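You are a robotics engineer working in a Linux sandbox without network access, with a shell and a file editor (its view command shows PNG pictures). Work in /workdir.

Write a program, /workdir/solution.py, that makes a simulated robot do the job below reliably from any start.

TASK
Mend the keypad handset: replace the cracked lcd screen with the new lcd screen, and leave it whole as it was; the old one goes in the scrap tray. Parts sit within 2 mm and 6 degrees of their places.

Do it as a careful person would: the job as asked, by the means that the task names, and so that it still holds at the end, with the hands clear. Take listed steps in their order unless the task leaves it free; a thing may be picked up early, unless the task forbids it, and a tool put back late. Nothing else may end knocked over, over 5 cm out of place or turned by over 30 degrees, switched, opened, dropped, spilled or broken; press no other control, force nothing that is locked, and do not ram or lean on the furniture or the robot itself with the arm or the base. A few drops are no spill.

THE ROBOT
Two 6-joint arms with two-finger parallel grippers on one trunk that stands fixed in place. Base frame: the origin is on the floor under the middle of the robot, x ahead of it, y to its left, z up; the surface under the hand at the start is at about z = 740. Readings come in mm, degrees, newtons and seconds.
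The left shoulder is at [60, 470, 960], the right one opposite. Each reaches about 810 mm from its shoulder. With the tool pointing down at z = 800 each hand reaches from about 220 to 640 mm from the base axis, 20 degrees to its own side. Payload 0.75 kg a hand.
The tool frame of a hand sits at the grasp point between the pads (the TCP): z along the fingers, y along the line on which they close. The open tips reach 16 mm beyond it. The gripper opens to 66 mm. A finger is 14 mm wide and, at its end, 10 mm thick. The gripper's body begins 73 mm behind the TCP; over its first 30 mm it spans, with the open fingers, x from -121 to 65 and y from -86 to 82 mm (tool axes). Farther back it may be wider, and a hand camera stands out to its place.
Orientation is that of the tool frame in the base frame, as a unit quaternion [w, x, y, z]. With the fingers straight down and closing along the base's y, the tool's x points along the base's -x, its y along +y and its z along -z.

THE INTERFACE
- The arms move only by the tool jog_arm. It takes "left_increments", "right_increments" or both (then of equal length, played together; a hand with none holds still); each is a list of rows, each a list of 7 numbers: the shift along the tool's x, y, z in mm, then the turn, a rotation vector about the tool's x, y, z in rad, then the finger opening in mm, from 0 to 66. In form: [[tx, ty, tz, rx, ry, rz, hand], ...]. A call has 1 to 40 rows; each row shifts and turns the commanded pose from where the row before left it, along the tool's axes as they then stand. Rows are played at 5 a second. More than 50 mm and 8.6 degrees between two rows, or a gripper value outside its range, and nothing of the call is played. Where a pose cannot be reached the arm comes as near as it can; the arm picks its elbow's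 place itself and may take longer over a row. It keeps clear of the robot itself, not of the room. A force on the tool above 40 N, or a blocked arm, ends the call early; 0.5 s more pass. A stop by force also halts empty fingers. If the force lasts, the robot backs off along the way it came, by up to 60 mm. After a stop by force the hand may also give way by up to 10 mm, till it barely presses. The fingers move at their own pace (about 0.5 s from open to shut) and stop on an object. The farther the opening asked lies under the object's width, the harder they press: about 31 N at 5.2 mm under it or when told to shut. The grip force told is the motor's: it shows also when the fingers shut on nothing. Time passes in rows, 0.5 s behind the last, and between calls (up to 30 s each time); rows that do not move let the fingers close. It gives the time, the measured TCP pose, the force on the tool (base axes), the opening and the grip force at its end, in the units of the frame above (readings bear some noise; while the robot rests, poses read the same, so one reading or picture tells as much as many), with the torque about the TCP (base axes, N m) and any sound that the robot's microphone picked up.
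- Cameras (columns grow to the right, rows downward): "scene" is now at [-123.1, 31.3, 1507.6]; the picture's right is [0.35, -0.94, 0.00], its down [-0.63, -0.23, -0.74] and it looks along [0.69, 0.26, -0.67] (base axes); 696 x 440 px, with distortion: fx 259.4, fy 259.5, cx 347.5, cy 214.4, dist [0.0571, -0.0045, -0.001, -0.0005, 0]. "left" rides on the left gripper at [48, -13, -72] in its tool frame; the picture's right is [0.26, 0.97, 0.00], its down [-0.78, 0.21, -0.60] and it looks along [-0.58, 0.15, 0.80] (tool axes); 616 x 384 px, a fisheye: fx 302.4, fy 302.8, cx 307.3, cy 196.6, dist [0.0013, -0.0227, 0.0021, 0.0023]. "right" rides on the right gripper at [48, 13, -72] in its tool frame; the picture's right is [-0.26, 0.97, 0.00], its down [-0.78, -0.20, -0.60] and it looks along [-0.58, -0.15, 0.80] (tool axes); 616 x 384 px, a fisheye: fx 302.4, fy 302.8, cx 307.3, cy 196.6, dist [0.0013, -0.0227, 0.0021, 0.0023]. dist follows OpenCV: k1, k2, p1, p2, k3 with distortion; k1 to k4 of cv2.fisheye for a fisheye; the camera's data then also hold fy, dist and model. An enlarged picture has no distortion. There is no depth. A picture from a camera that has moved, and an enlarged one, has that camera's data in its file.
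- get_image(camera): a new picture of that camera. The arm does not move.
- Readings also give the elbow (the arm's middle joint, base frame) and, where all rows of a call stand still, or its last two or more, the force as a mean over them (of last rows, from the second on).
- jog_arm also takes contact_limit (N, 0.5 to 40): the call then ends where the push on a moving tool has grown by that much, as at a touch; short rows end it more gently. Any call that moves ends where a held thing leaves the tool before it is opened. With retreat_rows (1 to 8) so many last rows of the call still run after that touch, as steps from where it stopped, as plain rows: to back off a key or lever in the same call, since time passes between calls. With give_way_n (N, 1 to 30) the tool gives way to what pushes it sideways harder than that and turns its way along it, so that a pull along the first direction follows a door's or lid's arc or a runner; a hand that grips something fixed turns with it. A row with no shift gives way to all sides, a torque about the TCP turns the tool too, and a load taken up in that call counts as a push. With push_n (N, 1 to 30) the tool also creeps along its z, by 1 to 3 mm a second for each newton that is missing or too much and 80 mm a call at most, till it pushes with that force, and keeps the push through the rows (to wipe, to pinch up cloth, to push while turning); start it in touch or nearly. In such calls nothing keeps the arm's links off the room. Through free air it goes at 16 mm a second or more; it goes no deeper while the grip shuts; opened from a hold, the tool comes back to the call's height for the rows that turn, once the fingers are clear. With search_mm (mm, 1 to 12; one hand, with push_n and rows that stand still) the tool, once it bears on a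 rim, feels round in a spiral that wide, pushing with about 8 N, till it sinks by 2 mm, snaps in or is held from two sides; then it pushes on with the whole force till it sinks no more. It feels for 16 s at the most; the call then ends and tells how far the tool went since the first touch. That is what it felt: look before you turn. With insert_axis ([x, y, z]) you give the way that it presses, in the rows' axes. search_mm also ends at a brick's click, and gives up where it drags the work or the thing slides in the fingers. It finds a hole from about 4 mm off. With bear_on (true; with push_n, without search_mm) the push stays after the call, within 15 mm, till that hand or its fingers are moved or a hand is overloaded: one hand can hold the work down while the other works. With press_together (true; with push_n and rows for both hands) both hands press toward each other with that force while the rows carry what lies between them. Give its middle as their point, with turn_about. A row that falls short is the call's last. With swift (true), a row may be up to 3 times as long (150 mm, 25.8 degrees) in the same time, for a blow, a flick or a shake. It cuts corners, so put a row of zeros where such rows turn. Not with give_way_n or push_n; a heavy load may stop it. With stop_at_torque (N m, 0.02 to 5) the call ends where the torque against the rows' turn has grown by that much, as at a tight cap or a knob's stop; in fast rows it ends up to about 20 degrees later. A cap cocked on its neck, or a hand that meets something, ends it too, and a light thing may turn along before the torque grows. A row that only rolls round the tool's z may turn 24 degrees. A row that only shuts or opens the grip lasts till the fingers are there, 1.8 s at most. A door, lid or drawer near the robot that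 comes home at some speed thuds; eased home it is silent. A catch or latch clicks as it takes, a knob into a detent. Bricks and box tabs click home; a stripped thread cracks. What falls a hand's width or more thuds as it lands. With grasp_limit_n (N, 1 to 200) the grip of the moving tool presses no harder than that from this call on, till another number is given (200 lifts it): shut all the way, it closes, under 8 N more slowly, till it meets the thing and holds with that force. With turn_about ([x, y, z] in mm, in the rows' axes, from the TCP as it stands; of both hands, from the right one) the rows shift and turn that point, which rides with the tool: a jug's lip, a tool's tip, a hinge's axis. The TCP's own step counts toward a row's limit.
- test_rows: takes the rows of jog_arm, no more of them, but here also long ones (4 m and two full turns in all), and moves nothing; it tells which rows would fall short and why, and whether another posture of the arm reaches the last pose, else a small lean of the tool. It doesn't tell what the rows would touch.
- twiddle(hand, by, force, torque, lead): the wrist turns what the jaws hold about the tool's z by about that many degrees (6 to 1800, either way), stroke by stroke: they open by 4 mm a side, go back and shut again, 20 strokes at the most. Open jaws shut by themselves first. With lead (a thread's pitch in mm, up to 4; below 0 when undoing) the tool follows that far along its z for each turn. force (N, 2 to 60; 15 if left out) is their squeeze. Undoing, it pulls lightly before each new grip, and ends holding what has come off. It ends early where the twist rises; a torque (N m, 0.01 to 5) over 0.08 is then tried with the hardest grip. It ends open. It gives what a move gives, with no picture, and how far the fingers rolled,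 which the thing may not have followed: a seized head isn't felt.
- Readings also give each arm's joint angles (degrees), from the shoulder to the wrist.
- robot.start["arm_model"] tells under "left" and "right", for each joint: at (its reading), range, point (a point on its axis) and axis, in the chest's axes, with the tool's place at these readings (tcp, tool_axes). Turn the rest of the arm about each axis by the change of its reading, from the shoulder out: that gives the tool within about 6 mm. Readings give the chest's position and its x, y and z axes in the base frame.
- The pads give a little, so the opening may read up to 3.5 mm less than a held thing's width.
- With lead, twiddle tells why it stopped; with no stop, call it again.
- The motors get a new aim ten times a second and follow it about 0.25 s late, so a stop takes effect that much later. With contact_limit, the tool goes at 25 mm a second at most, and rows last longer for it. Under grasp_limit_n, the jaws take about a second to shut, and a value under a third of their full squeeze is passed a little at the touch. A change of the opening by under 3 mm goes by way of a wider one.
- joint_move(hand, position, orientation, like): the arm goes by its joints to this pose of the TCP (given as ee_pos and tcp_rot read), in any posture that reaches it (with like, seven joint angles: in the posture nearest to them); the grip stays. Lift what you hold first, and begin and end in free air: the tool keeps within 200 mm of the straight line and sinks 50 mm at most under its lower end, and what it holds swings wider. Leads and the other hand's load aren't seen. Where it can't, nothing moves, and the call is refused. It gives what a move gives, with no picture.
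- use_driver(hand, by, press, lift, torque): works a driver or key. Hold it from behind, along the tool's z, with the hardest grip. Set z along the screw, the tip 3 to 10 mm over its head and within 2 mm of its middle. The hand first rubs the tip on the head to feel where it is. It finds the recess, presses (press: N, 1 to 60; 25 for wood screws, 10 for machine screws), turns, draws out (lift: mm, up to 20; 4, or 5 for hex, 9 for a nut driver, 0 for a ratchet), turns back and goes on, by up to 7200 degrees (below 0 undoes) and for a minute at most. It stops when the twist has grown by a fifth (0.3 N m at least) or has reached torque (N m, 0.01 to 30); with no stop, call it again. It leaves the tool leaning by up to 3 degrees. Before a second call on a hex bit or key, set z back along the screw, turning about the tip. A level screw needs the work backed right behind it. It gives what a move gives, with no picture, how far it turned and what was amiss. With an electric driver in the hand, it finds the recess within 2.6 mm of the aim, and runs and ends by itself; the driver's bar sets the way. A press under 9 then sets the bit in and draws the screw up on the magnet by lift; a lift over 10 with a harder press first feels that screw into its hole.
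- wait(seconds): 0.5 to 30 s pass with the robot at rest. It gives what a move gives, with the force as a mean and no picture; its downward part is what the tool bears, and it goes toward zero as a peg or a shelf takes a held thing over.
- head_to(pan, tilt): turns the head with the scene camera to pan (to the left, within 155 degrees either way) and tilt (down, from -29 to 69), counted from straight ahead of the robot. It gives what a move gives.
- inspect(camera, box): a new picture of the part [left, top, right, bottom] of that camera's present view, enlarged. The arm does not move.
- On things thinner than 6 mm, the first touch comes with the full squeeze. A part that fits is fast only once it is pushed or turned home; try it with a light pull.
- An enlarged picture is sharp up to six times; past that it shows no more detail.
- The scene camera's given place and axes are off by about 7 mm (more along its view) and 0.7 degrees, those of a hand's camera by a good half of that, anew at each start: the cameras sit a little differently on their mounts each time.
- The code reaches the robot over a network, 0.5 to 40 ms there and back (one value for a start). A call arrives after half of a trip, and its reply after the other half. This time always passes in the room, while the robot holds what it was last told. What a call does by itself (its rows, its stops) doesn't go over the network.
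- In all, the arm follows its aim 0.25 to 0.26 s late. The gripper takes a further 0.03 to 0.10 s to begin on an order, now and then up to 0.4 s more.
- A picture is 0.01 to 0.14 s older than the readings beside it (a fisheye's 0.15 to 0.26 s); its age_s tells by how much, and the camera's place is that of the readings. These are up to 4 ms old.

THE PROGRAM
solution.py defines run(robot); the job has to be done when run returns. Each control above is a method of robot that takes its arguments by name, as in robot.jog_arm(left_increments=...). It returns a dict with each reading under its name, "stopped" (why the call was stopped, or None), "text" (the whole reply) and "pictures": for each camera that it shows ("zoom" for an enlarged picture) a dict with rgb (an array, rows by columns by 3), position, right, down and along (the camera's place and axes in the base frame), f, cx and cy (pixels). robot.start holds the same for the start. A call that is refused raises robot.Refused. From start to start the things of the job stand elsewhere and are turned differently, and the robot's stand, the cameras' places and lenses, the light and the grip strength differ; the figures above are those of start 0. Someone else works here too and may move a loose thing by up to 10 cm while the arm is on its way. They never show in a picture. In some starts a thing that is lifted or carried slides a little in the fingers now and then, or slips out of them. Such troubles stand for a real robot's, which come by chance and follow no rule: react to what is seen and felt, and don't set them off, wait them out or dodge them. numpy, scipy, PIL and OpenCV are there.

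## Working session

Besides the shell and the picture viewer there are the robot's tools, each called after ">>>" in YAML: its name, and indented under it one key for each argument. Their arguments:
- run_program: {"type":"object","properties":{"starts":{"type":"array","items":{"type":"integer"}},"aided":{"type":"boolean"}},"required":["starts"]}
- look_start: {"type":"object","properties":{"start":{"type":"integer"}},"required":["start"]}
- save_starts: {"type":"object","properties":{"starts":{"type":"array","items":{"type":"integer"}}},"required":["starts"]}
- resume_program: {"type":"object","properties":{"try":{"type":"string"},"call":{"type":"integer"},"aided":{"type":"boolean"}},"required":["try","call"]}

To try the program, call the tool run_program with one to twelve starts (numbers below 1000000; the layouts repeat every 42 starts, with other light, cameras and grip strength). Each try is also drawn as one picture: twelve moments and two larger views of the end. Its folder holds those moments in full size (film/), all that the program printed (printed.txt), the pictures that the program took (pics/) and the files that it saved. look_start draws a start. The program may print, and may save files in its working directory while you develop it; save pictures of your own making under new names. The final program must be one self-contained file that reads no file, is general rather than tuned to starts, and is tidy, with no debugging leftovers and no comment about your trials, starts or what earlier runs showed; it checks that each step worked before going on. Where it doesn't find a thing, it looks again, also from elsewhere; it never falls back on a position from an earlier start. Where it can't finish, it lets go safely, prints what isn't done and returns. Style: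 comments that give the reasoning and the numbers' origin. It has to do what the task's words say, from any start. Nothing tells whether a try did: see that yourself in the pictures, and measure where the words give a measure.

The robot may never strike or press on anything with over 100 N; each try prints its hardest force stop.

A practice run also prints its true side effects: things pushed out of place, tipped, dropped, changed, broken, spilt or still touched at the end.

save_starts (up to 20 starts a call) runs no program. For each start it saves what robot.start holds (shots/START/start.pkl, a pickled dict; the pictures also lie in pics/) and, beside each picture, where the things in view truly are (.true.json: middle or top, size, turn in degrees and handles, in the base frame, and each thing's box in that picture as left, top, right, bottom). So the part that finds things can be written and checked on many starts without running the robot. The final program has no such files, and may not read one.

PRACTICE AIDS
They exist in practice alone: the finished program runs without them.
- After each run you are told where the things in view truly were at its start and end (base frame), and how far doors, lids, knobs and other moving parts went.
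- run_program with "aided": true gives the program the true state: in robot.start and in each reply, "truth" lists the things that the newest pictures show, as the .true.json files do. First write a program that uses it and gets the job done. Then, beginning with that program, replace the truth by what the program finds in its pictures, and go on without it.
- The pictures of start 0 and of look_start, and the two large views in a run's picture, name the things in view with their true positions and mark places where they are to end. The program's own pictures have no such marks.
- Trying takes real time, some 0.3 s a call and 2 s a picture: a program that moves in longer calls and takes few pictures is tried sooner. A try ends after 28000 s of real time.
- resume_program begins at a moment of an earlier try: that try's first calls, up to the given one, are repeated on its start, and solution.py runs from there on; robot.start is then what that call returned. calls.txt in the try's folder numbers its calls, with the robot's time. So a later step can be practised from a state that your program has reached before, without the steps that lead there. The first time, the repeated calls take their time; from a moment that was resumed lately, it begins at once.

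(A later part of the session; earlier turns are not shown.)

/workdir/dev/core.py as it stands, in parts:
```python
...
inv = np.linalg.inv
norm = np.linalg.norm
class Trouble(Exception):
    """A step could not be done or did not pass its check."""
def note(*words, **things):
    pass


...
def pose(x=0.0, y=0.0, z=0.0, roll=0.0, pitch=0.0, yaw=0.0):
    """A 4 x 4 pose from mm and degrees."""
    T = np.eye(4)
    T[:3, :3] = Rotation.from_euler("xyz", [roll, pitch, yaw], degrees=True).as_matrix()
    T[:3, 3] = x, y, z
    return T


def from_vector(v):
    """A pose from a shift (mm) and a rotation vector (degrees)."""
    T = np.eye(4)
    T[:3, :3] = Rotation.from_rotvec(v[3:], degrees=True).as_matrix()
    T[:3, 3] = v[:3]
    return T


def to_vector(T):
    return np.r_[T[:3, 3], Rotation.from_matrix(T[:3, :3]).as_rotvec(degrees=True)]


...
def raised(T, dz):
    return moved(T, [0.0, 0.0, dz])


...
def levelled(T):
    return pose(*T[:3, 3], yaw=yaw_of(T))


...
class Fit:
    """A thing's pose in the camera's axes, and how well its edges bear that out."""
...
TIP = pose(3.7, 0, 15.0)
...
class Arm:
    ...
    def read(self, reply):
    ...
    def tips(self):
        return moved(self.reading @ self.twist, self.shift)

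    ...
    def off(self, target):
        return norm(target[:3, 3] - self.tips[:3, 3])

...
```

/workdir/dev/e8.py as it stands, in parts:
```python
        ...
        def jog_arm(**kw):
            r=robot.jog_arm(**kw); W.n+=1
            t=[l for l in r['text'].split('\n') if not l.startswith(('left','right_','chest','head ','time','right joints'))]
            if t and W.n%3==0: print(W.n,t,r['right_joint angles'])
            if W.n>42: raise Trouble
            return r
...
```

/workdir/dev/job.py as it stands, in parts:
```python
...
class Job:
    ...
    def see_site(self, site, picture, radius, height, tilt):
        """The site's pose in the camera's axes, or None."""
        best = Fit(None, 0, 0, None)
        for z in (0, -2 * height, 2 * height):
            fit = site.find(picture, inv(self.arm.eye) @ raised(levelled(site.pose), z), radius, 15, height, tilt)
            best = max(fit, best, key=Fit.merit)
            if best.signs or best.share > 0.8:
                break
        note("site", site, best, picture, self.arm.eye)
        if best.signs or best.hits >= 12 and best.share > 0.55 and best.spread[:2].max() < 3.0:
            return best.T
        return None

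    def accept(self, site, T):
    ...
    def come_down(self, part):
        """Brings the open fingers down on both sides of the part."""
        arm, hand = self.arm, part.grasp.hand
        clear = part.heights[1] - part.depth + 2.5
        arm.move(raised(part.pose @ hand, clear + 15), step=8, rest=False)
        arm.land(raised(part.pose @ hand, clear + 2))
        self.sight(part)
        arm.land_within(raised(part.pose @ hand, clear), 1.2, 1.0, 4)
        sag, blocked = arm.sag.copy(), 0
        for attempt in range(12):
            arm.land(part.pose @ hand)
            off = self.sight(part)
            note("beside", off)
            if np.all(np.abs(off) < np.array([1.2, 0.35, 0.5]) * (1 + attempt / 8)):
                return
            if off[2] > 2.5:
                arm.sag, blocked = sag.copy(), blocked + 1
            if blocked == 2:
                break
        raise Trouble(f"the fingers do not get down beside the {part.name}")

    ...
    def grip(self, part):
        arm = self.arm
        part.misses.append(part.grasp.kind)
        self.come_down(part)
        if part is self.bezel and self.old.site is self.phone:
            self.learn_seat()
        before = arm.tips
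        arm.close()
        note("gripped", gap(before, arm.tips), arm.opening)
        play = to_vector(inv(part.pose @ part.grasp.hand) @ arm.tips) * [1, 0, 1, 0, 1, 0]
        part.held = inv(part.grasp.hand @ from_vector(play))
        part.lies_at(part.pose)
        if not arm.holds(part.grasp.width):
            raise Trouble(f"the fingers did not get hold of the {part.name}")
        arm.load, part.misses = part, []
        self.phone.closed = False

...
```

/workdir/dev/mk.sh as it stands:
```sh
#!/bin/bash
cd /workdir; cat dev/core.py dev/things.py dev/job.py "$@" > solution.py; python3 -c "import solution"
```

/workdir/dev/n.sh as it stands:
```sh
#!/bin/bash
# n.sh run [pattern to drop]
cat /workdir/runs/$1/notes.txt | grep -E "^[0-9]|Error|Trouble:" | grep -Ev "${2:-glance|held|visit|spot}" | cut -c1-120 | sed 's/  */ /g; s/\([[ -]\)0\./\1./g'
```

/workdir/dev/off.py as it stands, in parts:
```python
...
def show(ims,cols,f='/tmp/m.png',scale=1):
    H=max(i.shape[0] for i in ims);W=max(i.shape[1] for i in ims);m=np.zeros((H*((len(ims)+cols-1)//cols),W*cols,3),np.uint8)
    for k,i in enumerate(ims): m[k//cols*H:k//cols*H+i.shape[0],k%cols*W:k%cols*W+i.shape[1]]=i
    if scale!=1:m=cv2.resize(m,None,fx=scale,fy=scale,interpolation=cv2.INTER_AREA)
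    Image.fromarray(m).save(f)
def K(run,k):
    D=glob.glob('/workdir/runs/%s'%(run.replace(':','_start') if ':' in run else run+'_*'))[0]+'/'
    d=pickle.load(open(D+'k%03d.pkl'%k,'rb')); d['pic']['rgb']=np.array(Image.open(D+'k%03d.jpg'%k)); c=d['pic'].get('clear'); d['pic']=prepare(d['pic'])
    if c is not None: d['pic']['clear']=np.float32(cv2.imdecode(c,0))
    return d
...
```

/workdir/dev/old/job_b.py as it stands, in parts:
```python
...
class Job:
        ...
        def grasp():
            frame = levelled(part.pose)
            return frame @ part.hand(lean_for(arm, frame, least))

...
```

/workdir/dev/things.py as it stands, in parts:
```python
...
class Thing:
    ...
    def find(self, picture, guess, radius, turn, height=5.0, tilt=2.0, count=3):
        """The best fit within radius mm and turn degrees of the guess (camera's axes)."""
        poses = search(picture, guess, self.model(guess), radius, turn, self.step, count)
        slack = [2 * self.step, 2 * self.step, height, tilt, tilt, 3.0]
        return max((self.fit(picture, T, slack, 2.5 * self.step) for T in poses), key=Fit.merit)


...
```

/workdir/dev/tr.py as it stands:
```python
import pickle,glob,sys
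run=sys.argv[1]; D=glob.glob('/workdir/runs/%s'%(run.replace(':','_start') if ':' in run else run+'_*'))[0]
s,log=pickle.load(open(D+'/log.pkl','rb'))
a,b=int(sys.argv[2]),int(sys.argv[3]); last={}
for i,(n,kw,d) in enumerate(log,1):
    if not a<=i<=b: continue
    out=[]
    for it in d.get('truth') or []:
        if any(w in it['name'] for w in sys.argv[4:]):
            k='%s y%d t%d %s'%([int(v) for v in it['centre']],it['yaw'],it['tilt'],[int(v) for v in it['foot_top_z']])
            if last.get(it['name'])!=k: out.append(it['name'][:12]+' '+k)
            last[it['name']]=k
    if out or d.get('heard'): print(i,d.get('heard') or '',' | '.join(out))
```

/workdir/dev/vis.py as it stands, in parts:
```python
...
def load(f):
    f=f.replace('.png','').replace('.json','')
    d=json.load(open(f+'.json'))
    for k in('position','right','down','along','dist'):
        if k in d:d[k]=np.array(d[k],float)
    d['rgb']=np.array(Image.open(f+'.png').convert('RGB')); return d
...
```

View /tmp/m.png

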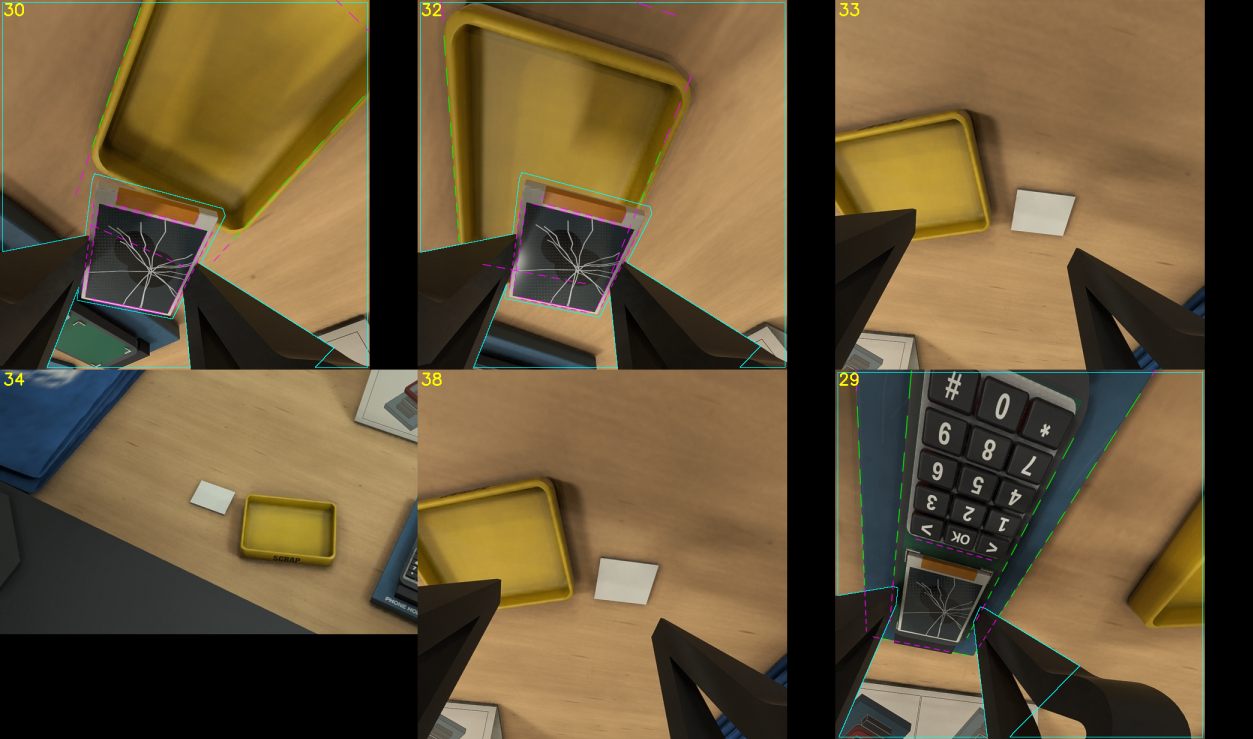

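```bash
cd /workdir; cat > dev/drops.py <<'EOF'
import pickle,glob,sys,re,numpy as np
for D in sorted(sum([glob.glob('/workdir/runs/%s_start*'%r) for r in sys.argv[1:]],[])):
    try: s,log=pickle.load(open(D+'/log.pkl','rb'))
    except Exception: continue
    notes=open(D+'/notes.txt').read().split('\n')
    last={}
    for i,(n,kw,d) in enumerate(log,1):
        tr={t['name']:t for t in d.get('truth') or []}
        if 'left the tool' in str(d.get('stopped')) or any(l.startswith('%d '%i) and 'DROP' in l for l in notes):
            step=[l for l in notes if '=====' in l and int(l.split()[0])<i][-1].split('===== ')[1]
            name={'fr':'phone front','be':'screen bezel','cr':'cracked lcd screen','ne':'new lcd screen'}[step.split()[1][:2]]
            side='left' if 'left_increments' in kw else 'right'
            after=next((t for _,_,e in log[i-1:i+12] for t in e.get('truth') or [] if t['name']==name and t['centre'][2]<790),None)
            ph=next(t for t in s['truth'] if t['name']=='phone holder')['centre']
            print(D[-12:].strip('/s'),i,step[:12].ljust(12),'hand',np.round(np.subtract(d[side+'_ee_pos'],[ph[0],ph[1],740])).astype(int),'->',after and (np.round(np.subtract(after['centre'],[ph[0],ph[1],740])).astype(int).tolist(),'y',int(after['yaw']),'t',int(after['tilt'])))
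EOF
python3 dev/drops.py '03*'
```

```text
030_start3 77 scrap cracke hand [ 4 55 77] -> ([-4, 65, 2], 'y', -88, 't', 0)
030_start6 42 park front   hand [  18 -155   76] -> ([4, -111, 16], 'y', -91, 't', 14)
030_start6 88 park bezel   hand [29 -1 57] -> ([24, 0, 34], 'y', -90, 't', 0)
030_start7 124 seat new scr hand [24  3 74] -> ([30, -16, 33], 'y', -134, 't', 3)
031_start10 194 seat bezel   hand [28 -3 66] -> ([24, 0, 34], 'y', -92, 't', 0)
032_start9 97 scrap cracke hand [-46 143  52] -> ([-57, 129, 6], 'y', -147, 't', 0)
033_start16 63 park bezel   hand [ -16 -157   53] -> ([-19, -166, 12], 'y', -105, 't', 12)
033_start5 61 park bezel   hand [  88 -146   77] -> ([79, -111, 7], 'y', -75, 't', 11)
033_start7 177 seat bezel   hand [27  3 64] -> ([29, 1, 35], 'y', -89, 't', 5)
033_start9 63 park bezel   hand [  41 -157   51] -> ([42, -160, 7], 'y', -81, 't', 0)
033_start9 98 scrap cracke hand [-47 141  47] -> ([-50, 139, 6], 'y', -143, 't', 0)
034_start13 135 seat bezel   hand [26  2 62] -> ([23, 10, 35], 'y', -91, 't', 7)
034_start6 54 park bezel   hand [  39 -109   77] -> ([35, -93, 7], 'y', -78, 't', 0)
034_start6 198 seat bezel   hand [ -76 -300   41] -> ([-73, -302, 2], 'y', -91, 't', 0)
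034_start6 221 seat bezel   hand [  -9 -102   60] -> ([-14, -133, 12], 'y', -92, 't', 9)
036_start42 167 seat bezel   hand [21 10 56] -> ([24, 0, 34], 'y', -90, 't', 0)
037_start51 163 seat bezel   hand [26  2 64] -> ([22, 2, 35], 'y', -89, 't', 5)
038_start86 69 park bezel   hand [  16 -162   36] -> ([16, -156, 7], 'y', -107, 't', 0)
038_start86 102 scrap cracke hand [ 27 172  58] -> ([28, 197, 16], 'y', -104, 't', 20)
038_start88 149 seat new scr hand [-11 -56  62] -> ([-12, -62, 2], 'y', -88, 't', 0)
038_start88 822 seat bezel   hand [23  1 63] -> ([20, 9, 36], 'y', -92, 't', 7)
038_start90 73 park bezel   hand [  39 -128   52] -> ([37, -126, 7], 'y', -76, 't', 0)
038_start90 118 scrap cracke hand [-40 235 174] -> ([-38, 265, 2], 'y', -175, 't', 180)
038_start92 74 park bezel   hand [ 65 -96  73] -> ([57, -82, 6], 'y', -84, 't', 9)
038_start94 62 park bezel   hand [  52 -156   71] -> ([44, -158, 7], 'y', -104, 't', 0)
038_start94 141 seat new scr hand [28  1 64] -> ([26, 1, 34], 'y', -91, 't', 0)
```

```bash
cd /workdir; cp dev/core.py dev/old/core_g.py; cp dev/things.py dev/old/things_g.py; cp dev/job.py dev/old/job_g.py
cat > dev/drop.py <<'EOF'


# ---- dev: the fingers are opened on the way, to practise the recovery from drops
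_dr = {'n': 0, 'left': None}
_lift = Job.lift
def lift(job):
    _lift(job)
    rng = _dr.setdefault('rng', np.random.default_rng(int(abs(job.robot.start['right_ee_pos'][0])*1000) + SEED))
    name = job.arm.load.name
    count = _dr.setdefault(name, [0]); step = job.plan[0][0].__name__
    first = not _dr.get((name, step)); _dr[name, step] = True
    _dr['left'] = None
    if first and rng.random() < CHANCE[name]:
        goal = {'park': job.board.pose @ job.arm.load.rest if job.arm.load.rest is not None else None, 'scrap': job.tray.pose, 'seat': job.phone.pose @ job.arm.load.seat}[step]
        _dr['left'] = norm(goal[:2, 3] - job.arm.tips[:2, 3]) * min(rng.uniform(0.05, 1.15), 0.93)
Job.lift = lift
_send = Arm.send
def send(arm, aims, grip=None, **options):
    if arm.load and _dr['left'] is not None:
        at = arm.command
        for k, aim in enumerate(aims):
            _dr['left'] -= norm((aim - at)[:2, 3]); at = aim
            if _dr['left'] < 0:
                _dr['left'] = None
                rows, tool = [], arm.command @ inv(TIP)
                for j, a in enumerate(aims[:k+3]):
                    v = to_vector(inv(tool) @ a @ inv(TIP)); s = max(1, norm(v[:3])/49, norm(v[3:])/8.4); v = v/s
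                    shift, turn = np.round(v[:3], 1), np.round(np.radians(v[3:]), 3)
                    tool = tool @ from_vector(np.r_[shift, np.degrees(turn)])
                    rows.append([*shift.tolist(), *turn.tolist(), 0.0 if j < k else float(min(66, arm.load.grasp.width + 6))])
                arm.command = tool @ TIP
                arm.read(arm.robot.jog_arm(**{arm.side + '_increments': rows[:40]}))
                note('DROP', arm.load.name)
                _send(arm, [arm.command]*4, 0)
                raise Trouble('drop (injected)')
    return _send(arm, aims, grip, **options)
Arm.send = send
SEED = 0
CHANCE = {'front': 0.5, 'bezel': 0.8, 'cracked screen': 0.8, 'new screen': 0.9}
EOF
python3 - <<'EOF'
import re
p='/workdir/dev/job.py'; s=open(p).read()
s=s.replace("if part is self.bezel and self.old.site is self.phone:","if part is self.bezel and part.site is self.old.site is self.phone:")
s=s.replace("""        best = Fit(None, 0, 0, None)
        for z in (0, -2 * height, 2 * height):
            fit = site.find(picture, inv(self.arm.eye) @ raised(levelled(site.pose), z), radius, 15, height, tilt)
            best = max(fit, best, key=Fit.merit)
            if best.signs or best.share > 0.8:
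                break
        note("site", site, best, picture, self.arm.eye)
        if best.signs or best.hits >= 12 and best.share > 0.55 and best.spread[:2].max() < 3.0:
            return best.T
        return None
""","""        guess = inv(self.arm.eye) @ levelled(site.pose)
        best = still = site.fit(picture, guess, [5, 5, height, tilt, tilt, 3], 8)
        for z in (0, -2 * height, 2 * height):
            best = max(best, site.find(picture, raised(inv(guess), -z) is None or guess @ pose(z=z), radius, 15, height, tilt), key=Fit.merit)
            if best.signs or best.share > 0.8:
                break
        if not best.signs and best.spread[:2].max() > 3.0:
            best = still
        note("site", site, best, picture, self.arm.eye)
        return best.T if best.signs or best.hits >= 12 and best.share > 0.55 else None
""".replace("raised(inv(guess), -z) is None or ",""))
s=s.replace("""            if np.all(np.abs(off) < np.array([1.2, 0.35, 0.5]) * (1 + attempt / 8)):
                return
""","""            allowed = np.array([1.2, 0.35, 0.5]) * (1 + attempt / 8)
            if not part.site:
                allowed += np.array([1.0, 0.3, 0.4]) * min(attempt + 1, 3)
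            if np.all(np.abs(off) < np.minimum(allowed, [4, 2, 2])):
                return
""")
open(p,'w').write(s)
EOF
dev/mk.sh dev/hook.py dev/drop.py
```

```text
(no output)
```

>>> run_program:
  starts: [85,87,89,91,93,95]
  aided: true

```text
start 85: the program ran to its end; ended at 444 s after 300 calls; force stops 0; side effects: none; picture: runs/039_start85/film.png
truly, at the start (base frame, mm): new lcd screen middle [429.0, -179.0, 755.0], turned -99.0 degrees; keypad phone middle [465.0, -50.0, 767.0], turned -90.0 degrees; keypad middle [437.0, -50.0, 774.0], turned -90.0 degrees; phone front middle [465.0, -50.0, 772.0], turned -90.0 degrees; cracked lcd screen middle [489.0, -50.0, 772.0], turned -90.0 degrees; scrap top [496.0, 109.0, 744.0], turned -61.0 degrees; spare screen board middle [468.0, -214.0, 750.0], turned -99.0 degrees; phone holder middle [465.0, -50.0, 753.0], turned -90.0 degrees; replacement screen middle [405.0, -533.0, 754.0], turned -90.0 degrees; scrap tray middle [496.0, 109.0, 751.0], turned -61.0 degrees; pressure plate middle [565.0, -533.0, 757.0], turned -90.0 degrees; keypad phone leaflet middle [748.0, 3.0, 873.0], turned -90.0 degrees; purple phone middle [405.0, -625.0, 757.0], turned -90.0 degrees
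truly, at the end (base frame, mm): new lcd screen middle [429.0, -179.0, 755.0], turned -100.0 degrees; keypad phone middle [465.0, -50.0, 767.0], turned -90.0 degrees; keypad middle [437.0, -50.0, 774.0], turned -90.0 degrees; screen bezel middle [512.0, -192.0, 747.0], turned -99.0 degrees; phone front middle [466.0, -250.0, 764.0], turned 81.0 degrees; cracked lcd screen middle [512.0, 12.0, 742.0], turned 94.0 degrees; scrap top [496.0, 109.0, 744.0], turned -61.0 degrees; spare screen board middle [468.0, -214.0, 750.0], turned -99.0 degrees; replacement screen middle [405.0, -533.0, 754.0], turned -90.0 degrees; folded blue t-shirt middle [505.0, 546.0, 769.0], turned -89.0 degrees; folded blue t-shirt middle [511.0, 538.0, 749.0], turned -91.0 degrees; scrap tray middle [496.0, 109.0, 751.0], turned -61.0 degrees; purple phone middle [405.0, -625.0, 757.0], turned -90.0 degrees; pressure plate middle [565.0, -533.0, 757.0], turned -90.0 degrees; phone holder middle [465.0, -50.0, 753.0], turned -90.0 degrees; phone board middle [485.0, -625.0, 746.0], turned -90.0 degrees
Stopped, because the cracked screen was not found.
Not done: scrap the cracked screen.
Not done: seat the new screen.
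Not done: seat the bezel.
Not done: seat the front.
calls 300 downs 0 stirs 0 lands 7 ['34   TROUBLE drop (injected)', '115   TROUBLE drop (injected)', '129   TROUBLE the cracked screen was not found', '142   TROUBLE the cracked screen was not found', '155   TROUBLE the cracked screen was not found', '168   TROUBLE the cracked screen was not found', '181   TROUBLE the cracked screen was not found', '194   TROUBLE the cracked screen was not found', '207   TROUBLE the cracked screen was not found', '220   TROUBLE the cracked screen was not found', '233   TROUBLE the cracked screen was not found', '246   TROUBLE the cracked screen was not found', '259   TROUBLE the cracked screen was not found', '272   TROUBLE the cracked screen was not found', '285   TROUBLE the cracked screen was not found', '298   TROUBLE the cracked screen was not found']

start 87: the program ran to its end; ended at 577 s after 326 calls; force stops 0; side effects: none; picture: runs/039_start87/film.png
truly, at the start (base frame, mm): new lcd screen middle [408.0, -206.0, 755.0], turned -91.0 degrees; keypad phone middle [465.0, -100.0, 767.0], turned -90.0 degrees; keypad middle [437.0, -100.0, 774.0], turned -90.0 degrees; phone front middle [465.0, -100.0, 772.0], turned -90.0 degrees; cracked lcd screen middle [489.0, -100.0, 772.0], turned -90.0 degrees; scrap top [402.0, 105.0, 744.0], turned -87.0 degrees; scrap tray middle [402.0, 105.0, 751.0], turned -87.0 degrees; spare screen board middle [451.0, -235.0, 750.0], turned -91.0 degrees; phone holder middle [465.0, -100.0, 753.0], turned -90.0 degrees
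truly, at the end (base frame, mm): new lcd screen middle [489.0, -100.0, 772.0], turned -90.0 degrees; keypad phone middle [465.0, -100.0, 767.0], turned -90.0 degrees; keypad middle [437.0, -100.0, 774.0], turned -90.0 degrees; screen bezel middle [489.0, -100.0, 773.0], turned -90.0 degrees; phone front middle [465.0, -100.0, 772.0], turned -90.0 degrees; cracked lcd screen middle [402.0, 74.0, 746.0], turned -85.0 degrees; scrap top [402.0, 105.0, 744.0], turned -87.0 degrees; spare screen board middle [451.0, -235.0, 750.0], turned -91.0 degrees; folded blue t-shirt middle [505.0, 496.0, 769.0], turned -89.0 degrees; scrap tray middle [402.0, 105.0, 751.0], turned -87.0 degrees; folded blue t-shirt middle [511.0, 488.0, 749.0], turned -91.0 degrees; replacement screen middle [405.0, -583.0, 754.0], turned -90.0 degrees; phone holder middle [465.0, -100.0, 753.0], turned -90.0 degrees; purple phone middle [405.0, -675.0, 757.0], turned -90.0 degrees; pressure plate middle [565.0, -583.0, 757.0], turned -90.0 degrees
calls 326 downs 3 stirs 1 lands 27 ['68   TROUBLE drop (injected)', '126   TROUBLE drop (injected)', '170   TROUBLE drop (injected)', '184   TROUBLE the new screen is no longer where it was']

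start 89: the program ran to its end; ended at 548 s after 297 calls; force stops 0; side effects: kp body is still touched; picture: runs/039_start89/film.png
truly, at the start (base frame, mm): new lcd screen middle [374.0, -130.0, 755.0], turned -70.0 degrees; keypad middle [337.0, 50.0, 774.0], turned -90.0 degrees; phone front middle [365.0, 50.0, 772.0], turned -90.0 degrees; cracked lcd screen middle [389.0, 50.0, 772.0], turned -90.0 degrees; scrap top [365.0, 198.0, 744.0], turned -130.0 degrees; spare screen board middle [425.0, -141.0, 750.0], turned -70.0 degrees; phone holder middle [365.0, 50.0, 753.0], turned -90.0 degrees; scrap tray middle [365.0, 198.0, 751.0], turned -130.0 degrees; keypad phone leaflet middle [676.0, 100.0, 873.0], turned -85.0 degrees; replacement screen middle [305.0, -433.0, 754.0], turned -90.0 degrees; pressure plate middle [465.0, -433.0, 757.0], turned -90.0 degrees
truly, at the end (base frame, mm): new lcd screen middle [388.0, 55.0, 773.0], turned -87.0 degrees; keypad phone middle [365.0, 50.0, 767.0], turned -90.0 degrees; keypad middle [337.0, 50.0, 774.0], turned -90.0 degrees; screen bezel middle [415.0, -15.0, 751.0], turned -82.0 degrees; phone front middle [398.0, -40.0, 744.0], turned 111.0 degrees; cracked lcd screen middle [361.0, 164.0, 756.0], turned -130.0 degrees; scrap top [365.0, 198.0, 744.0], turned -130.0 degrees; phone holder middle [365.0, 50.0, 753.0], turned -90.0 degrees; scrap tray middle [365.0, 198.0, 751.0], turned -130.0 degrees; spare screen board middle [425.0, -141.0, 750.0], turned -70.0 degrees; keypad phone leaflet middle [676.0, 100.0, 873.0], turned -85.0 degrees; replacement screen middle [305.0, -433.0, 754.0], turned -90.0 degrees; pressure plate middle [465.0, -433.0, 757.0], turned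 -90.0 degrees; purple phone middle [305.0, -525.0, 757.0], turned -90.0 degrees; phone board middle [385.0, -525.0, 746.0], turned -90.0 degrees; foam pad middle [465.0, -525.0, 755.0], turned -90.0 degrees
ust be '
            'at least two-dimensional' % a.ndim)
numpy.linalg.LinAlgError: 0-dimensional array given. Array must be at least two-dimensional

calls 297 downs 1 stirs 0 lands 18 ['32   TROUBLE drop (injected)', '48   TROUBLE the fingers do not get down beside the front', '61   TROUBLE the fingers do not get down beside the front', '74   TROUBLE the front is no longer where it was', '103   TROUBLE drop (injected)', '160   TROUBLE drop (injected)', '170   TROUBLE the left arm was stopped: out of reach', '230   TROUBLE drop (injected)', '246   TROUBLE the bezel is no longer where it was', '261   TROUBLE the bezel is no longer where it was', '278   TROUBLE the bezel is no longer where it was']

start 91: the program ran to its end; ended at 766 s after 411 calls; force stops 0; side effects: none; picture: runs/039_start91/film.png
truly, at the start (base frame, mm): new lcd screen middle [393.0, -171.0, 755.0], turned -79.0 degrees; keypad middle [387.0, 0.0, 774.0], turned -90.0 degrees; phone front middle [415.0, 0.0, 772.0], turned -90.0 degrees; cracked lcd screen middle [439.0, 0.0, 772.0], turned -90.0 degrees; scrap top [361.0, 173.0, 744.0], turned -92.0 degrees; scrap tray middle [361.0, 173.0, 751.0], turned -92.0 degrees; phone holder middle [415.0, 0.0, 753.0], turned -90.0 degrees; spare screen board middle [442.0, -190.0, 750.0], turned -79.0 degrees
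truly, at the end (base frame, mm): new lcd screen middle [439.0, 0.0, 772.0], turned -90.0 degrees; keypad phone middle [415.0, 0.0, 767.0], turned -90.0 degrees; keypad middle [387.0, 0.0, 774.0], turned -90.0 degrees; screen bezel middle [439.0, 0.0, 773.0], turned -90.0 degrees; phone front middle [415.0, 0.0, 772.0], turned -90.0 degrees; cracked lcd screen middle [371.0, 156.0, 746.0], turned -95.0 degrees; scrap top [361.0, 173.0, 744.0], turned -92.0 degrees; replacement screen middle [355.0, -483.0, 754.0], turned -90.0 degrees; scrap tray middle [361.0, 173.0, 751.0], turned -92.0 degrees; spare screen board middle [442.0, -191.0, 750.0], turned -80.0 degrees; purple phone middle [355.0, -575.0, 757.0], turned -90.0 degrees; pressure plate middle [515.0, -483.0, 757.0], turned -90.0 degrees; phone board middle [435.0, -575.0, 746.0], turned -90.0 degrees; folded blue t-shirt middle [455.0, 596.0, 769.0], turned -89.0 degrees; folded blue t-shirt middle [461.0, 588.0, 749.0], turned -91.0 degrees; foam pad middle [515.0, -575.0, 755.0], turned -90.0 degrees
calls 411 downs 3 stirs 2 lands 32 ['59   TROUBLE drop (injected)', '113   TROUBLE drop (injected)', '144   TROUBLE drop (injected)', '230   TROUBLE drop (injected)', '246   TROUBLE the bezel is no longer where it was', '260   TROUBLE the bezel is no longer where it was', '270   TROUBLE the bezel is no longer where it was', '290   TROUBLE the bezel is no longer where it was', '302   TROUBLE the bezel is no longer where it was', '312   TROUBLE the bezel is no longer where it was', '333   TROUBLE the fingers do not get down beside the bezel']

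start 93: the program ran to its end; ended at 925 s after 479 calls; force stops 0; side effects: none; picture: runs/039_start93/film.png
truly, at the start (base frame, mm): new lcd screen middle [322.0, -175.0, 755.0], turned -81.0 degrees; keypad phone middle [365.0, 0.0, 767.0], turned -90.0 degrees; keypad middle [337.0, 0.0, 774.0], turned -90.0 degrees; phone front middle [365.0, 0.0, 772.0], turned -90.0 degrees; cracked lcd screen middle [389.0, 0.0, 772.0], turned -90.0 degrees; scrap top [316.0, 140.0, 744.0], turned -112.0 degrees; scrap tray middle [316.0, 140.0, 751.0], turned -112.0 degrees; phone holder middle [365.0, 0.0, 753.0], turned -90.0 degrees; spare screen board middle [370.0, -195.0, 750.0], turned -81.0 degrees; keypad phone leaflet middle [636.0, -29.0, 873.0], turned -105.0 degrees
truly, at the end (base frame, mm): new lcd screen middle [389.0, 0.0, 772.0], turned -90.0 degrees; keypad phone middle [365.0, 0.0, 767.0], turned -90.0 degrees; keypad middle [337.0, 0.0, 774.0], turned -90.0 degrees; screen bezel middle [389.0, 0.0, 773.0], turned -89.0 degrees; phone front middle [366.0, -92.0, 744.0], turned 90.0 degrees; cracked lcd screen middle [315.0, 136.0, 746.0], turned -146.0 degrees; scrap top [316.0, 140.0, 744.0], turned -112.0 degrees; replacement screen middle [305.0, -483.0, 754.0], turned -90.0 degrees; spare screen board middle [368.0, -206.0, 750.0], turned -79.0 degrees; scrap tray middle [316.0, 140.0, 751.0], turned -112.0 degrees; pressure plate middle [465.0, -483.0, 757.0], turned -90.0 degrees; purple phone middle [305.0, -575.0, 757.0], turned -90.0 degrees; phone board middle [385.0, -575.0, 746.0], turned -90.0 degrees; folded blue t-shirt middle [405.0, 596.0, 769.0], turned -89.0 degrees; folded blue t-shirt middle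 [411.0, 588.0, 749.0], turned -91.0 degrees; foam pad middle [465.0, -575.0, 755.0], turned -90.0 degrees
Stopped, because the fingers do not get down beside the front.
Not done: seat the front.
calls 479 downs 2 stirs 1 lands 30 ['32   TROUBLE drop (injected)', '77   TROUBLE drop (injected)', '115   TROUBLE drop (injected)', '164   TROUBLE drop (injected)', '244   TROUBLE drop (injected)', '296   TROUBLE drop (injected)', '312   TROUBLE the fingers do not get down beside the front', '328   TROUBLE the front is no longer where it was', '341   TROUBLE the front is no longer where it was', '362   TROUBLE the front is no longer where it was', '397   TROUBLE the fingers do not get down beside the front', '414   TROUBLE the fingers do not get down beside the front', '436   TROUBLE the fingers do not get down beside the front', '452   TROUBLE the fingers do not get down beside the front', '460   TROUBLE the front is no longer where it was', '476   TROUBLE the fingers do not get down beside the front']

start 95: the program ran to its end; ended at 2059 s after 1491 calls; force stops 0; side effects: none; picture: runs/039_start95/film.png
truly, at the start (base frame, mm): new lcd screen middle [497.0, -239.0, 755.0], turned -62.0 degrees; keypad middle [437.0, -50.0, 774.0], turned -90.0 degrees; phone front middle [465.0, -50.0, 772.0], turned -90.0 degrees; cracked lcd screen middle [489.0, -50.0, 772.0], turned -90.0 degrees; scrap top [500.0, 115.0, 744.0], turned -102.0 degrees; scrap tray middle [500.0, 115.0, 751.0], turned -102.0 degrees; phone holder middle [465.0, -50.0, 753.0], turned -90.0 degrees; spare screen board middle [549.0, -243.0, 750.0], turned -62.0 degrees
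truly, at the end (base frame, mm): new lcd screen middle [494.0, -62.0, 773.0], turned 91.0 degrees; keypad phone middle [465.0, -50.0, 767.0], turned -90.0 degrees; keypad middle [437.0, -50.0, 774.0], turned -90.0 degrees; screen bezel middle [569.0, -203.0, 747.0], turned -63.0 degrees; phone front middle [562.0, -280.0, 757.0], turned -63.0 degrees; cracked lcd screen middle [493.0, 115.0, 746.0], turned -36.0 degrees; scrap top [500.0, 115.0, 744.0], turned -102.0 degrees; replacement screen middle [405.0, -533.0, 754.0], turned -90.0 degrees; spare screen board middle [549.0, -243.0, 750.0], turned -62.0 degrees; folded blue t-shirt middle [505.0, 546.0, 769.0], turned -89.0 degrees; folded blue t-shirt middle [511.0, 538.0, 749.0], turned -91.0 degrees; scrap tray middle [500.0, 115.0, 751.0], turned -102.0 degrees; purple phone middle [405.0, -625.0, 757.0], turned -90.0 degrees; phone holder middle [465.0, -50.0, 753.0], turned -90.0 degrees; pressure plate middle [565.0, -533.0, 757.0], turned -90.0 degrees; phone board middle [485.0, -625.0, 746.0], turned -90.0 degrees
Stopped, because the new screen is no longer where it was.
Not done: seat the new screen.
Not done: seat the bezel.
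Not done: seat the front.
calls 1491 downs 60 stirs 52 lands 111 ['64   TROUBLE drop (injected)', '90   TROUBLE drop (injected)', '152   TROUBLE drop (injected)', '199   TROUBLE the new screen is not fast in its seat', '362   TROUBLE the bezel has slid in the fingers', '384   TROUBLE the right arm was stopped: stopped in row 7 (right hand): the held thing lef', '465   TROUBLE the bezel has slid in the fingers', '628   TROUBLE the bezel does not go into its seat', '786   TROUBLE the right arm was stopped: stopped in row 6 (right hand): the held thing lef', '879   TROUBLE the right arm was stopped: stopped in row 11 (right hand): the held thing le', '1020   TROUBLE the bezel has slid in the fingers', '1149   TROUBLE the bezel has slid in the fingers', '1240   TROUBLE the bezel has slid in the fingers', '1319   TROUBLE the bezel has slid in the fingers', '1468   TROUBLE the bezel does not go into its seat', '1488   TROUBLE the new screen is no longer where it was']
```

```bash
cd /workdir; python3 dev/drops.py 039; grep -B8 LinAlg runs/039_start89/notes.txt | cut -c1-150 | head -30
```

```text
039_start85 33 park front   hand [   2 -114   67] -> ([-1, -87, 8], 'y', 84, 't', 172)
039_start85 114 scrap cracke hand [ 28 120  84] -> ([47, 62, 2], 'y', 94, 't', 180)
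039_start87 67 park bezel   hand [ 30 -68  69] -> ([24, 0, 34], 'y', -89, 't', 0)
039_start87 125 scrap cracke hand [-64 197  79] -> ([-63, 174, 6], 'y', -85, 't', 0)
039_start87 169 seat new scr hand [ 24 -10  68] -> ([-15, -58, 14], 'y', -69, 't', 16)
039_start89 31 park front   hand [  70 -212   71] -> ([48, -127, 13], 'y', -74, 't', 20)
039_start89 102 park bezel   hand [  95 -161   75] -> ([77, -119, 15], 'y', -55, 't', 12)
039_start89 159 scrap cracke hand [  0 142  80] -> ([-4, 114, 16], 'y', -130, 't', 26)
039_start89 229 seat bezel   hand [ 32 -27  67] -> ([50, -65, 11], 'y', -82, 't', 22)
039_start91 58 park bezel   hand [ 50 -88  73] -> ([25, -12, 34], 'y', -89, 't', 7)
039_start91 112 scrap cracke hand [-51 166  82] -> ([-44, 156, 6], 'y', -95, 't', 0)
039_start91 143 seat new scr hand [15 -1 69] -> ([5, -38, 18], 'y', -95, 't', 0)
039_start91 229 seat bezel   hand [ 34 -63  74] -> ([63, -146, 13], 'y', -80, 't', 18)
039_start93 31 park front   hand [  18 -226   72] -> ([14, -203, 23], 'y', -81, 't', 18)
039_start93 76 park bezel   hand [  43 -157   74] -> ([39, -126, 7], 'y', -82, 't', 0)
039_start93 114 scrap cracke hand [-2 59 82] -> ([20, 6, 33], 'y', -94, 't', 3)
039_start93 163 seat new scr hand [ 17 -13  66] -> ([-7, -76, 2], 'y', -86, 't', 0)
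039_start93 243 seat bezel   hand [ 125 -114   43] -> ([124, -114, 2], 'y', -90, 't', 0)
039_start93 295 seat front   hand [ 0 -4 62] -> ([4, -49, 17], 'y', -90, 't', 32)
039_start95 63 park bezel   hand [  96 -140   71] -> ([63, -77, 2], 'y', -76, 't', 0)
039_start95 89 scrap cracke hand [ 24 107  77] -> ([24, 61, 2], 'y', -89, 't', 0)
039_start95 151 seat new scr hand [24 -2 70] -> ([7, -56, 11], 'y', 0, 't', 25)
039_start95 384 seat bezel   hand [22  3 64] -> ([24, 0, 37], 'y', -91, 't', 5)
039_start95 786 seat bezel   hand [22  3 77] -> ([25, -2, 36], 'y', -90, 't', 5)
039_start95 879 seat bezel   hand [25  3 66] -> ([24, 1, 37], 'y', -90, 't', 8)
                                          ~~~~~~~~^^^^^^^
  File "solution.py", line 687, in model
    return self.edges(inv(T)[:3, 3])
                      ~~~^^^
    _assert_stacked_square(a)
    ~~~~~~~~~~~~~~~~~~~~~~^^^
    raise LinAlgError('%d-dimensional array given. Array must be '
            'at least two-dimensional' % a.ndim)
numpy.linalg.LinAlgError: 0-dimensional array given. Array must be at least two-dimensional
```

```bash
cd /workdir; dev/n.sh 039_start95 "glance| land |beside" | awk '$1>=151 && $1<=260' | cut -c1-130; python3 dev/tr.py 039:95 150 260 "new lcd" | head -30
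```

```text
151 DROP new screen
152 TROUBLE drop (injected)
152 ===== seat new screen
158 k37 found new screen 42/54+0 [4.83 -47.83 -12.86 10.32 15.85 -92.78]
158 chose right (0, 0) -4.0 False 52
160 k38 lying new screen 46/61+0 [7.29 -52.28 -19.03 19.03 9.40 -87.63]
160 chose right (0, 0) -20.0 True 8
162 k39 lying new screen 63/71+0 [8.88 -53.95 -20.31 21.97 16.86 -87.88]
162 chose right (0, 0) -16.0 True 4
165 k40 lying new screen 54/71+0 [5.17 -53.97 -21.89 21.31 17.06 -88.10]
168 k41 lying new screen 48/71+0 [4.69 -53.91 -21.84 21.34 16.96 -88.03]
170 gripped [-.93 .40 .10 .07 .20 .01] 35.0
176 k42 held new screen 66/71+0 [.21 -.09 .47 .20 -1.66 .13]
176 k42 site phone holder 51/51+130 [466.29 -46.96 770.81 .02 -.21 .77]
179 k43 held new screen 63/71+0 [.70 -.01 -.07 -.19 1.34 -.01]
180 down [.35 1.40 1.42 -.03 -.20 -.04] [-8.20 -9.60 1.80]
181 k44 held new screen 62/71+0 [-.02 -.01 .01 -.05 -.01 -.04]
181 at [.33 .98 1.55 -.12 -.17 -.14] .1 r-.0
184 nudged [-2.00 -2.90 3.10]
186 k45 held new screen 63/71+0 [-.01 .01 .00 .16 .19 .01]
186 at [.13 -.17 1.84 -.57 .32 -.32] .0 r0.1
187 stirred [-1.00 -2.00 2.70]
189 k46 held new screen 63/71+0 [-.03 -.00 .03 -.01 -.04 -.00]
189 at [1.54 1.31 2.63 -.41 .20 -.50] .0 r0.1
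193 nudged [-1.10 -3.00 3.20]
195 k47 held new screen 63/71+0 [.10 .02 .04 .59 -2.60 -.09]
195 at [.88 .25 .88 -.21 -1.90 -.85] .2 r0.7
199 k48 lying new screen 63/71+0 [23.78 .18 .80 .05 -1.94 -.95]
199 TROUBLE the new screen is not fast in its seat
199 ===== seat new screen
202 chose right (0, 0) -16.0 True 4
204 k49 lying new screen 61/71+0 [24.06 1.10 1.41 .13 -.42 -.69]
204 chose right (0, 0) -16.0 True 4
205 k50 lying new screen 63/71+0 [23.76 .17 .70 .05 -1.85 -.94]
208 k51 lying new screen 54/71+0 [23.41 .09 .78 .05 -1.58 -.81]
211 k52 lying new screen 53/71+0 [23.36 .19 .31 -.06 -2.01 -.83]
213 k53 lying new screen 53/71+0 [24.15 .25 .54 .06 -.89 -.67]
215 gripped [-.54 -1.47 .10 -.29 .49 -.04] 34.9
219 k54 held new screen 62/71+0 [.25 -.11 .28 .12 -1.03 -.25]
219 k54 site phone holder 49/49+125 [465.96 -47.41 771.06 -.20 .27 .82]
222 k55 held new screen 63/71+0 [-.11 .02 .07 -.09 .06 -.03]
223 down [.12 .56 1.21 .24 .06 -.24] [-9.30 -12.20 2.70]
224 k56 held new screen 62/71+0 [.01 .00 .03 .02 -.01 -.01]
224 at [.00 .65 1.67 .30 .01 -.15] .3 r0.0
225 stirred [.30 -.20 2.40]
227 k57 held new screen 63/71+0 [.01 -.01 -.01 -.08 -.18 .01]
227 at [1.89 .82 1.58 .32 -.45 -.12] .3 r-.0
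231 nudged [-8.30 -9.70 3.80]
233 k58 held new screen 63/71+0 [.01 .01 -.04 .02 -.03 .01]
233 at [-.71 -.80 1.80 -.05 .43 -.54] .4 r-.0
234 nudged [-3.70 -2.80 3.90]
236 k59 held new screen 63/71+0 [-.00 .00 .00 -.00 -.02 .01]
236 at [.43 .44 1.70 .25 .21 -.45] .4 r-.0
237 stirred [-.30 .20 1.60]
239 k60 held new screen 63/71+0 [.00 .00 .03 -.01 -.05 -.00]
239 at [.74 .84 1.76 .33 .17 -.43] .3 r-.0
243 nudged [-3.40 -4.30 5.00]
245 k61 held new screen 63/71+0 [.02 -.01 .00 -.08 -.85 .01]
245 at [-.12 -.77 1.48 -.18 -.31 -.59] .4 r-.1
247 k62 held new screen 63/71+0 [.00 .00 .02 .02 -.02 .01]
248 down [.34 .15 1.28 .40 .10 -.21] [-11.50 -10.70 3.20]
249 k63 held new screen 63/71+0 [-.02 .02 -.01 -.00 .01 .01]
249 at [.32 .45 1.77 .42 .02 -.23] .4 r-.1
250 stirred [4.20 3.80 3.10]
252 k64 held new screen 63/71+0 [.04 -.02 .02 -.05 -.37 -.01]
252 at [2.63 .48 1.51 .61 -.67 -.13] .4 r-.1
254 k65 held new screen 63/71+0 [-.00 .00 -.01 .01 -.01 .02]
255 down [.13 .65 1.76 .06 -.14 .09] [-11.50 -11.80 2.20]
256 k66 held new screen 62/71+0 [-.04 .00 -.01 .05 .02 -.01]
256 at [.08 .78 1.64 .04 -.01 -.03] .4 r-.1
257 stirred [-6.40 -7.00 3.60]
259 k67 held new screen 63/71+0 [.01 -.01 -.01 -.08 -.04 -.01]
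259 at [-.21 .77 1.66 -.11 .03 -.09] .4 r-.2
260 stirred [-1.90 -.50 2.90]
150  new lcd scre [498, -238, 798] y-61 t1 [795, 800]
151  new lcd scre [472, -106, 751] y0 t25 [740, 763]
152  new lcd scre [472, -107, 751] y0 t25 [740, 763]
169  new lcd scre [472, -107, 751] y0 t24 [740, 763]
170  new lcd scre [472, -108, 751] y0 t24 [740, 763]
171  new lcd scre [471, -108, 759] y0 t24 [748, 771]
172  new lcd scre [469, -108, 770] y0 t24 [759, 782]
173  new lcd scre [471, -107, 807] y0 t25 [796, 818]
174  new lcd scre [494, -49, 805] y90 t0 [802, 807]
175  new lcd scre [492, -51, 797] y90 t0 [795, 800]
177  new lcd scre [492, -49, 779] y90 t1 [777, 782]
178  new lcd scre [494, -50, 775] y90 t1 [773, 778]
180  new lcd scre [493, -49, 774] y90 t0 [772, 776]
184  new lcd scre [493, -50, 774] y90 t1 [772, 776]
187  new lcd scre [494, -49, 774] y90 t0 [772, 776]
188  new lcd scre [494, -49, 775] y90 t0 [773, 777]
190  new lcd scre [493, -50, 774] y89 t1 [772, 777]
192  new lcd scre [493, -50, 773] y89 t2 [770, 776]
214  new lcd scre [493, -51, 773] y89 t2 [771, 776]
215  new lcd scre [494, -51, 774] y89 t2 [771, 776]
216  new lcd scre [493, -51, 781] y89 t2 [778, 784]
217  new lcd scre [493, -52, 792] y89 t2 [789, 795]
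218  new lcd scre [493, -48, 797] y90 t1 [795, 800]
220  new lcd scre [493, -51, 781] y90 t0 [779, 783]
221  new lcd scre [493, -50, 777] y90 t0 [775, 779]
223  new lcd scre [493, -49, 774] y90 t0 [772, 776]
225  new lcd scre [495, -49, 774] y90 t1 [771, 776]
226  new lcd scre [494, -49, 774] y90 t0 [771, 776]
228  new lcd scre [493, -50, 774] y90 t0 [772, 776]
231  new lcd scre [492, -51, 774] y90 t0 [772, 776]
```

```bash
cd /workdir; dev/n.sh 039_start85 "glance| land |beside" | awk '$1>=33 && $1<=80' | cut -c1-110; dev/n.sh 039_start89 "glance| land " | awk '$1>=31 && $1<=102' | cut -c1-110;  python3 dev/tr.py 039:89 30 102 "phone front"
```

```text
33 DROP front
34 TROUBLE drop (injected)
34 ===== park front
40 k10 found front 56/93+17 [-3.95 -86.66 -19.23 -6.34 4.24 -5.35]
40 chose right (0, 10) -4.0 True 18
42 k11 lying front 35/51+9 [-4.70 -84.65 -22.06 -23.00 2.11 -5.15]
42 chose right (0, 0) -4.0 True 118
44 k12 lying front 47/69+13 [-2.12 -85.24 -25.14 -10.43 1.99 -4.82]
44 chose right (0, 10) -4.0 True 38
46 k13 lying front 42/55+6 [-2.99 -86.02 -26.23 -6.29 -1.56 -4.26]
46 chose right (0, 10) -4.0 True 10
49 k14 lying front 41/49+4 [-.67 -86.10 -24.72 -7.15 .83 -5.65]
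52 k15 lying front 38/52+10 [3.30 -86.28 -24.45 -6.48 .77 -5.63]
54 k16 lying front 36/52+9 [3.26 -86.22 -24.28 -5.47 .83 -5.72]
56 gripped [2.76 1.15 1.99 .31 -.26 .03] 49.3
62 k17 held front 35/46+12 [-.47 -.04 1.14 -1.56 -.08 -.70]
62 k17 site spare screen board 30/30+0 [470.61 -214.49 750.29 .19 -.59 -11.39]
65 set down [1.65 1.42 6.29 .29 -.16 .16]
69 k18 lying front 45/59+11 [5.34 -197.93 -8.17 2.91 -3.60 -9.63]
69 parked [-1.46 2.21 7.38 2.95 -2.77 .02]
69 ===== park bezel
69 chose right (0, 0) -14.0 True 10
72 k19 site phone holder 68/70+132 [464.74 -50.00 770.00 .15 .02 -1.61]
72 chose right (0, 0) -14.0 True 2
31 DROP front
32 TROUBLE drop (injected)
32 ===== park front
38 k8 found front 64/80+24 [58.28 -119.85 -17.10 -18.96 -1.26 15.81]
38 chose right (0, 0) -4.0 True 110
40 k9 lying front 39/39+16 [53.57 -121.93 -17.91 -20.94 -3.37 15.85]
40 chose right (0, 0) -4.0 True 110
43 k10 lying front 39/39+21 [53.84 -122.63 -17.47 -19.85 -3.40 15.77]
46 k11 lying front 47/52+21 [54.03 -122.91 -17.48 -20.25 -3.41 15.49]
46 beside [.88 -1.46 4.66]
48 k12 lying front 50/52+20 [53.92 -123.34 -17.56 -20.35 -3.26 15.36]
48 beside [.71 -.63 5.08]
48 TROUBLE the fingers do not get down beside the front
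48 ===== park front
51 chose right (0, 10) -4.0 True 128
53 k13 lying front 38/38+16 [54.14 -123.28 -18.01 -21.45 -3.24 15.05]
53 chose right (0, 10) -4.0 True 120
56 k14 lying front 36/36+12 [54.04 -123.42 -17.97 -20.01 -3.12 15.04]
59 k15 lying front 49/51+19 [54.14 -123.98 -17.45 -20.28 -3.08 14.94]
59 beside [.75 -.28 4.89]
61 k16 lying front 48/51+20 [54.10 -124.06 -17.41 -20.32 -3.13 14.93]
61 beside [.95 -.39 5.00]
61 TROUBLE the fingers do not get down beside the front
61 ===== park front
64 chose right (0, -10) -4.0 True 128
66 k17 lying front 51/51+18 [55.04 -125.97 -17.43 -21.38 -3.54 15.19]
66 chose right (0, -10) -4.0 True 120
69 k18 lying front 48/51+20 [54.87 -126.11 -16.89 -21.22 -3.59 15.16]
72 k19 lying front 50/55+22 [55.08 -126.15 -16.90 -21.46 -3.44 14.97]
72 beside [-.75 -1.30 4.86]
74 k20 lying front 13/56+5 [55.93 -130.36 -7.80 -20.82 -3.27 16.97]
74 TROUBLE the front is no longer where it was
74 ===== park front
80 k21 found front 66/100+16 [36.35 -85.76 -27.68 -1.70 3.25 21.89]
80 chose right (0, -10) -4.0 True 42
82 k22 lying front 76/112+24 [36.82 -84.69 -33.98 -.41 -.30 21.90]
82 chose right (0, -10) -2.0 True 44
82 ===== park bezel
82 chose right (0, 0) -24.0 True 20
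85 k23 site phone holder 59/66+117 [368.29 45.45 767.49 .32 -.31 -3.70]
85 chose right (0, 0) -24.0 True 12
91 beside [-.05 .17 1.23]
93 beside [1.10 .55 -.22]
95 beside [.45 -.05 .00]
96 k28 lying bezel 66/67+17 [22.89 .14 .01 .11 -.11 .03]
97 >> heard: pop
98 gripped [-.54 .25 .91 -.13 .12 .02] 40.1
102 DROP bezel
30  phone front [365, 49, 796] y-90 t0 [792, 801]
31  phone front [413, -77, 753] y-74 t20 [740, 766]
45  phone front [413, -77, 753] y-75 t20 [740, 766]
50  phone front [413, -78, 753] y-75 t20 [740, 766]
58  phone front [414, -79, 753] y-75 t20 [740, 766]
63  phone front [414, -80, 753] y-75 t22 [740, 766]
64  phone front [414, -80, 753] y-75 t21 [740, 766]
71  phone front [414, -80, 753] y-75 t22 [740, 766]
73  phone front [407, -56, 765] y107 t98 [740, 791]
75  phone front [405, -51, 765] y107 t112 [740, 789]
76  phone front [406, -56, 765] y110 t113 [740, 789]
78  phone front [398, -39, 744] y112 t180 [740, 748]
97 pop 
```

```bash
cd /workdir; python3 - <<'EOF'
exec(open('/workdir/dev/off.py').read())
ims=[K(r,k)['pic']['rgb'] for r,k in [('039:85',10),('039:85',13),('039:85',16),('039:89',8),('039:89',11),('039:89',22)]]
show(ims,3,scale=.7)
EOF
```

```text
(no output)
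```

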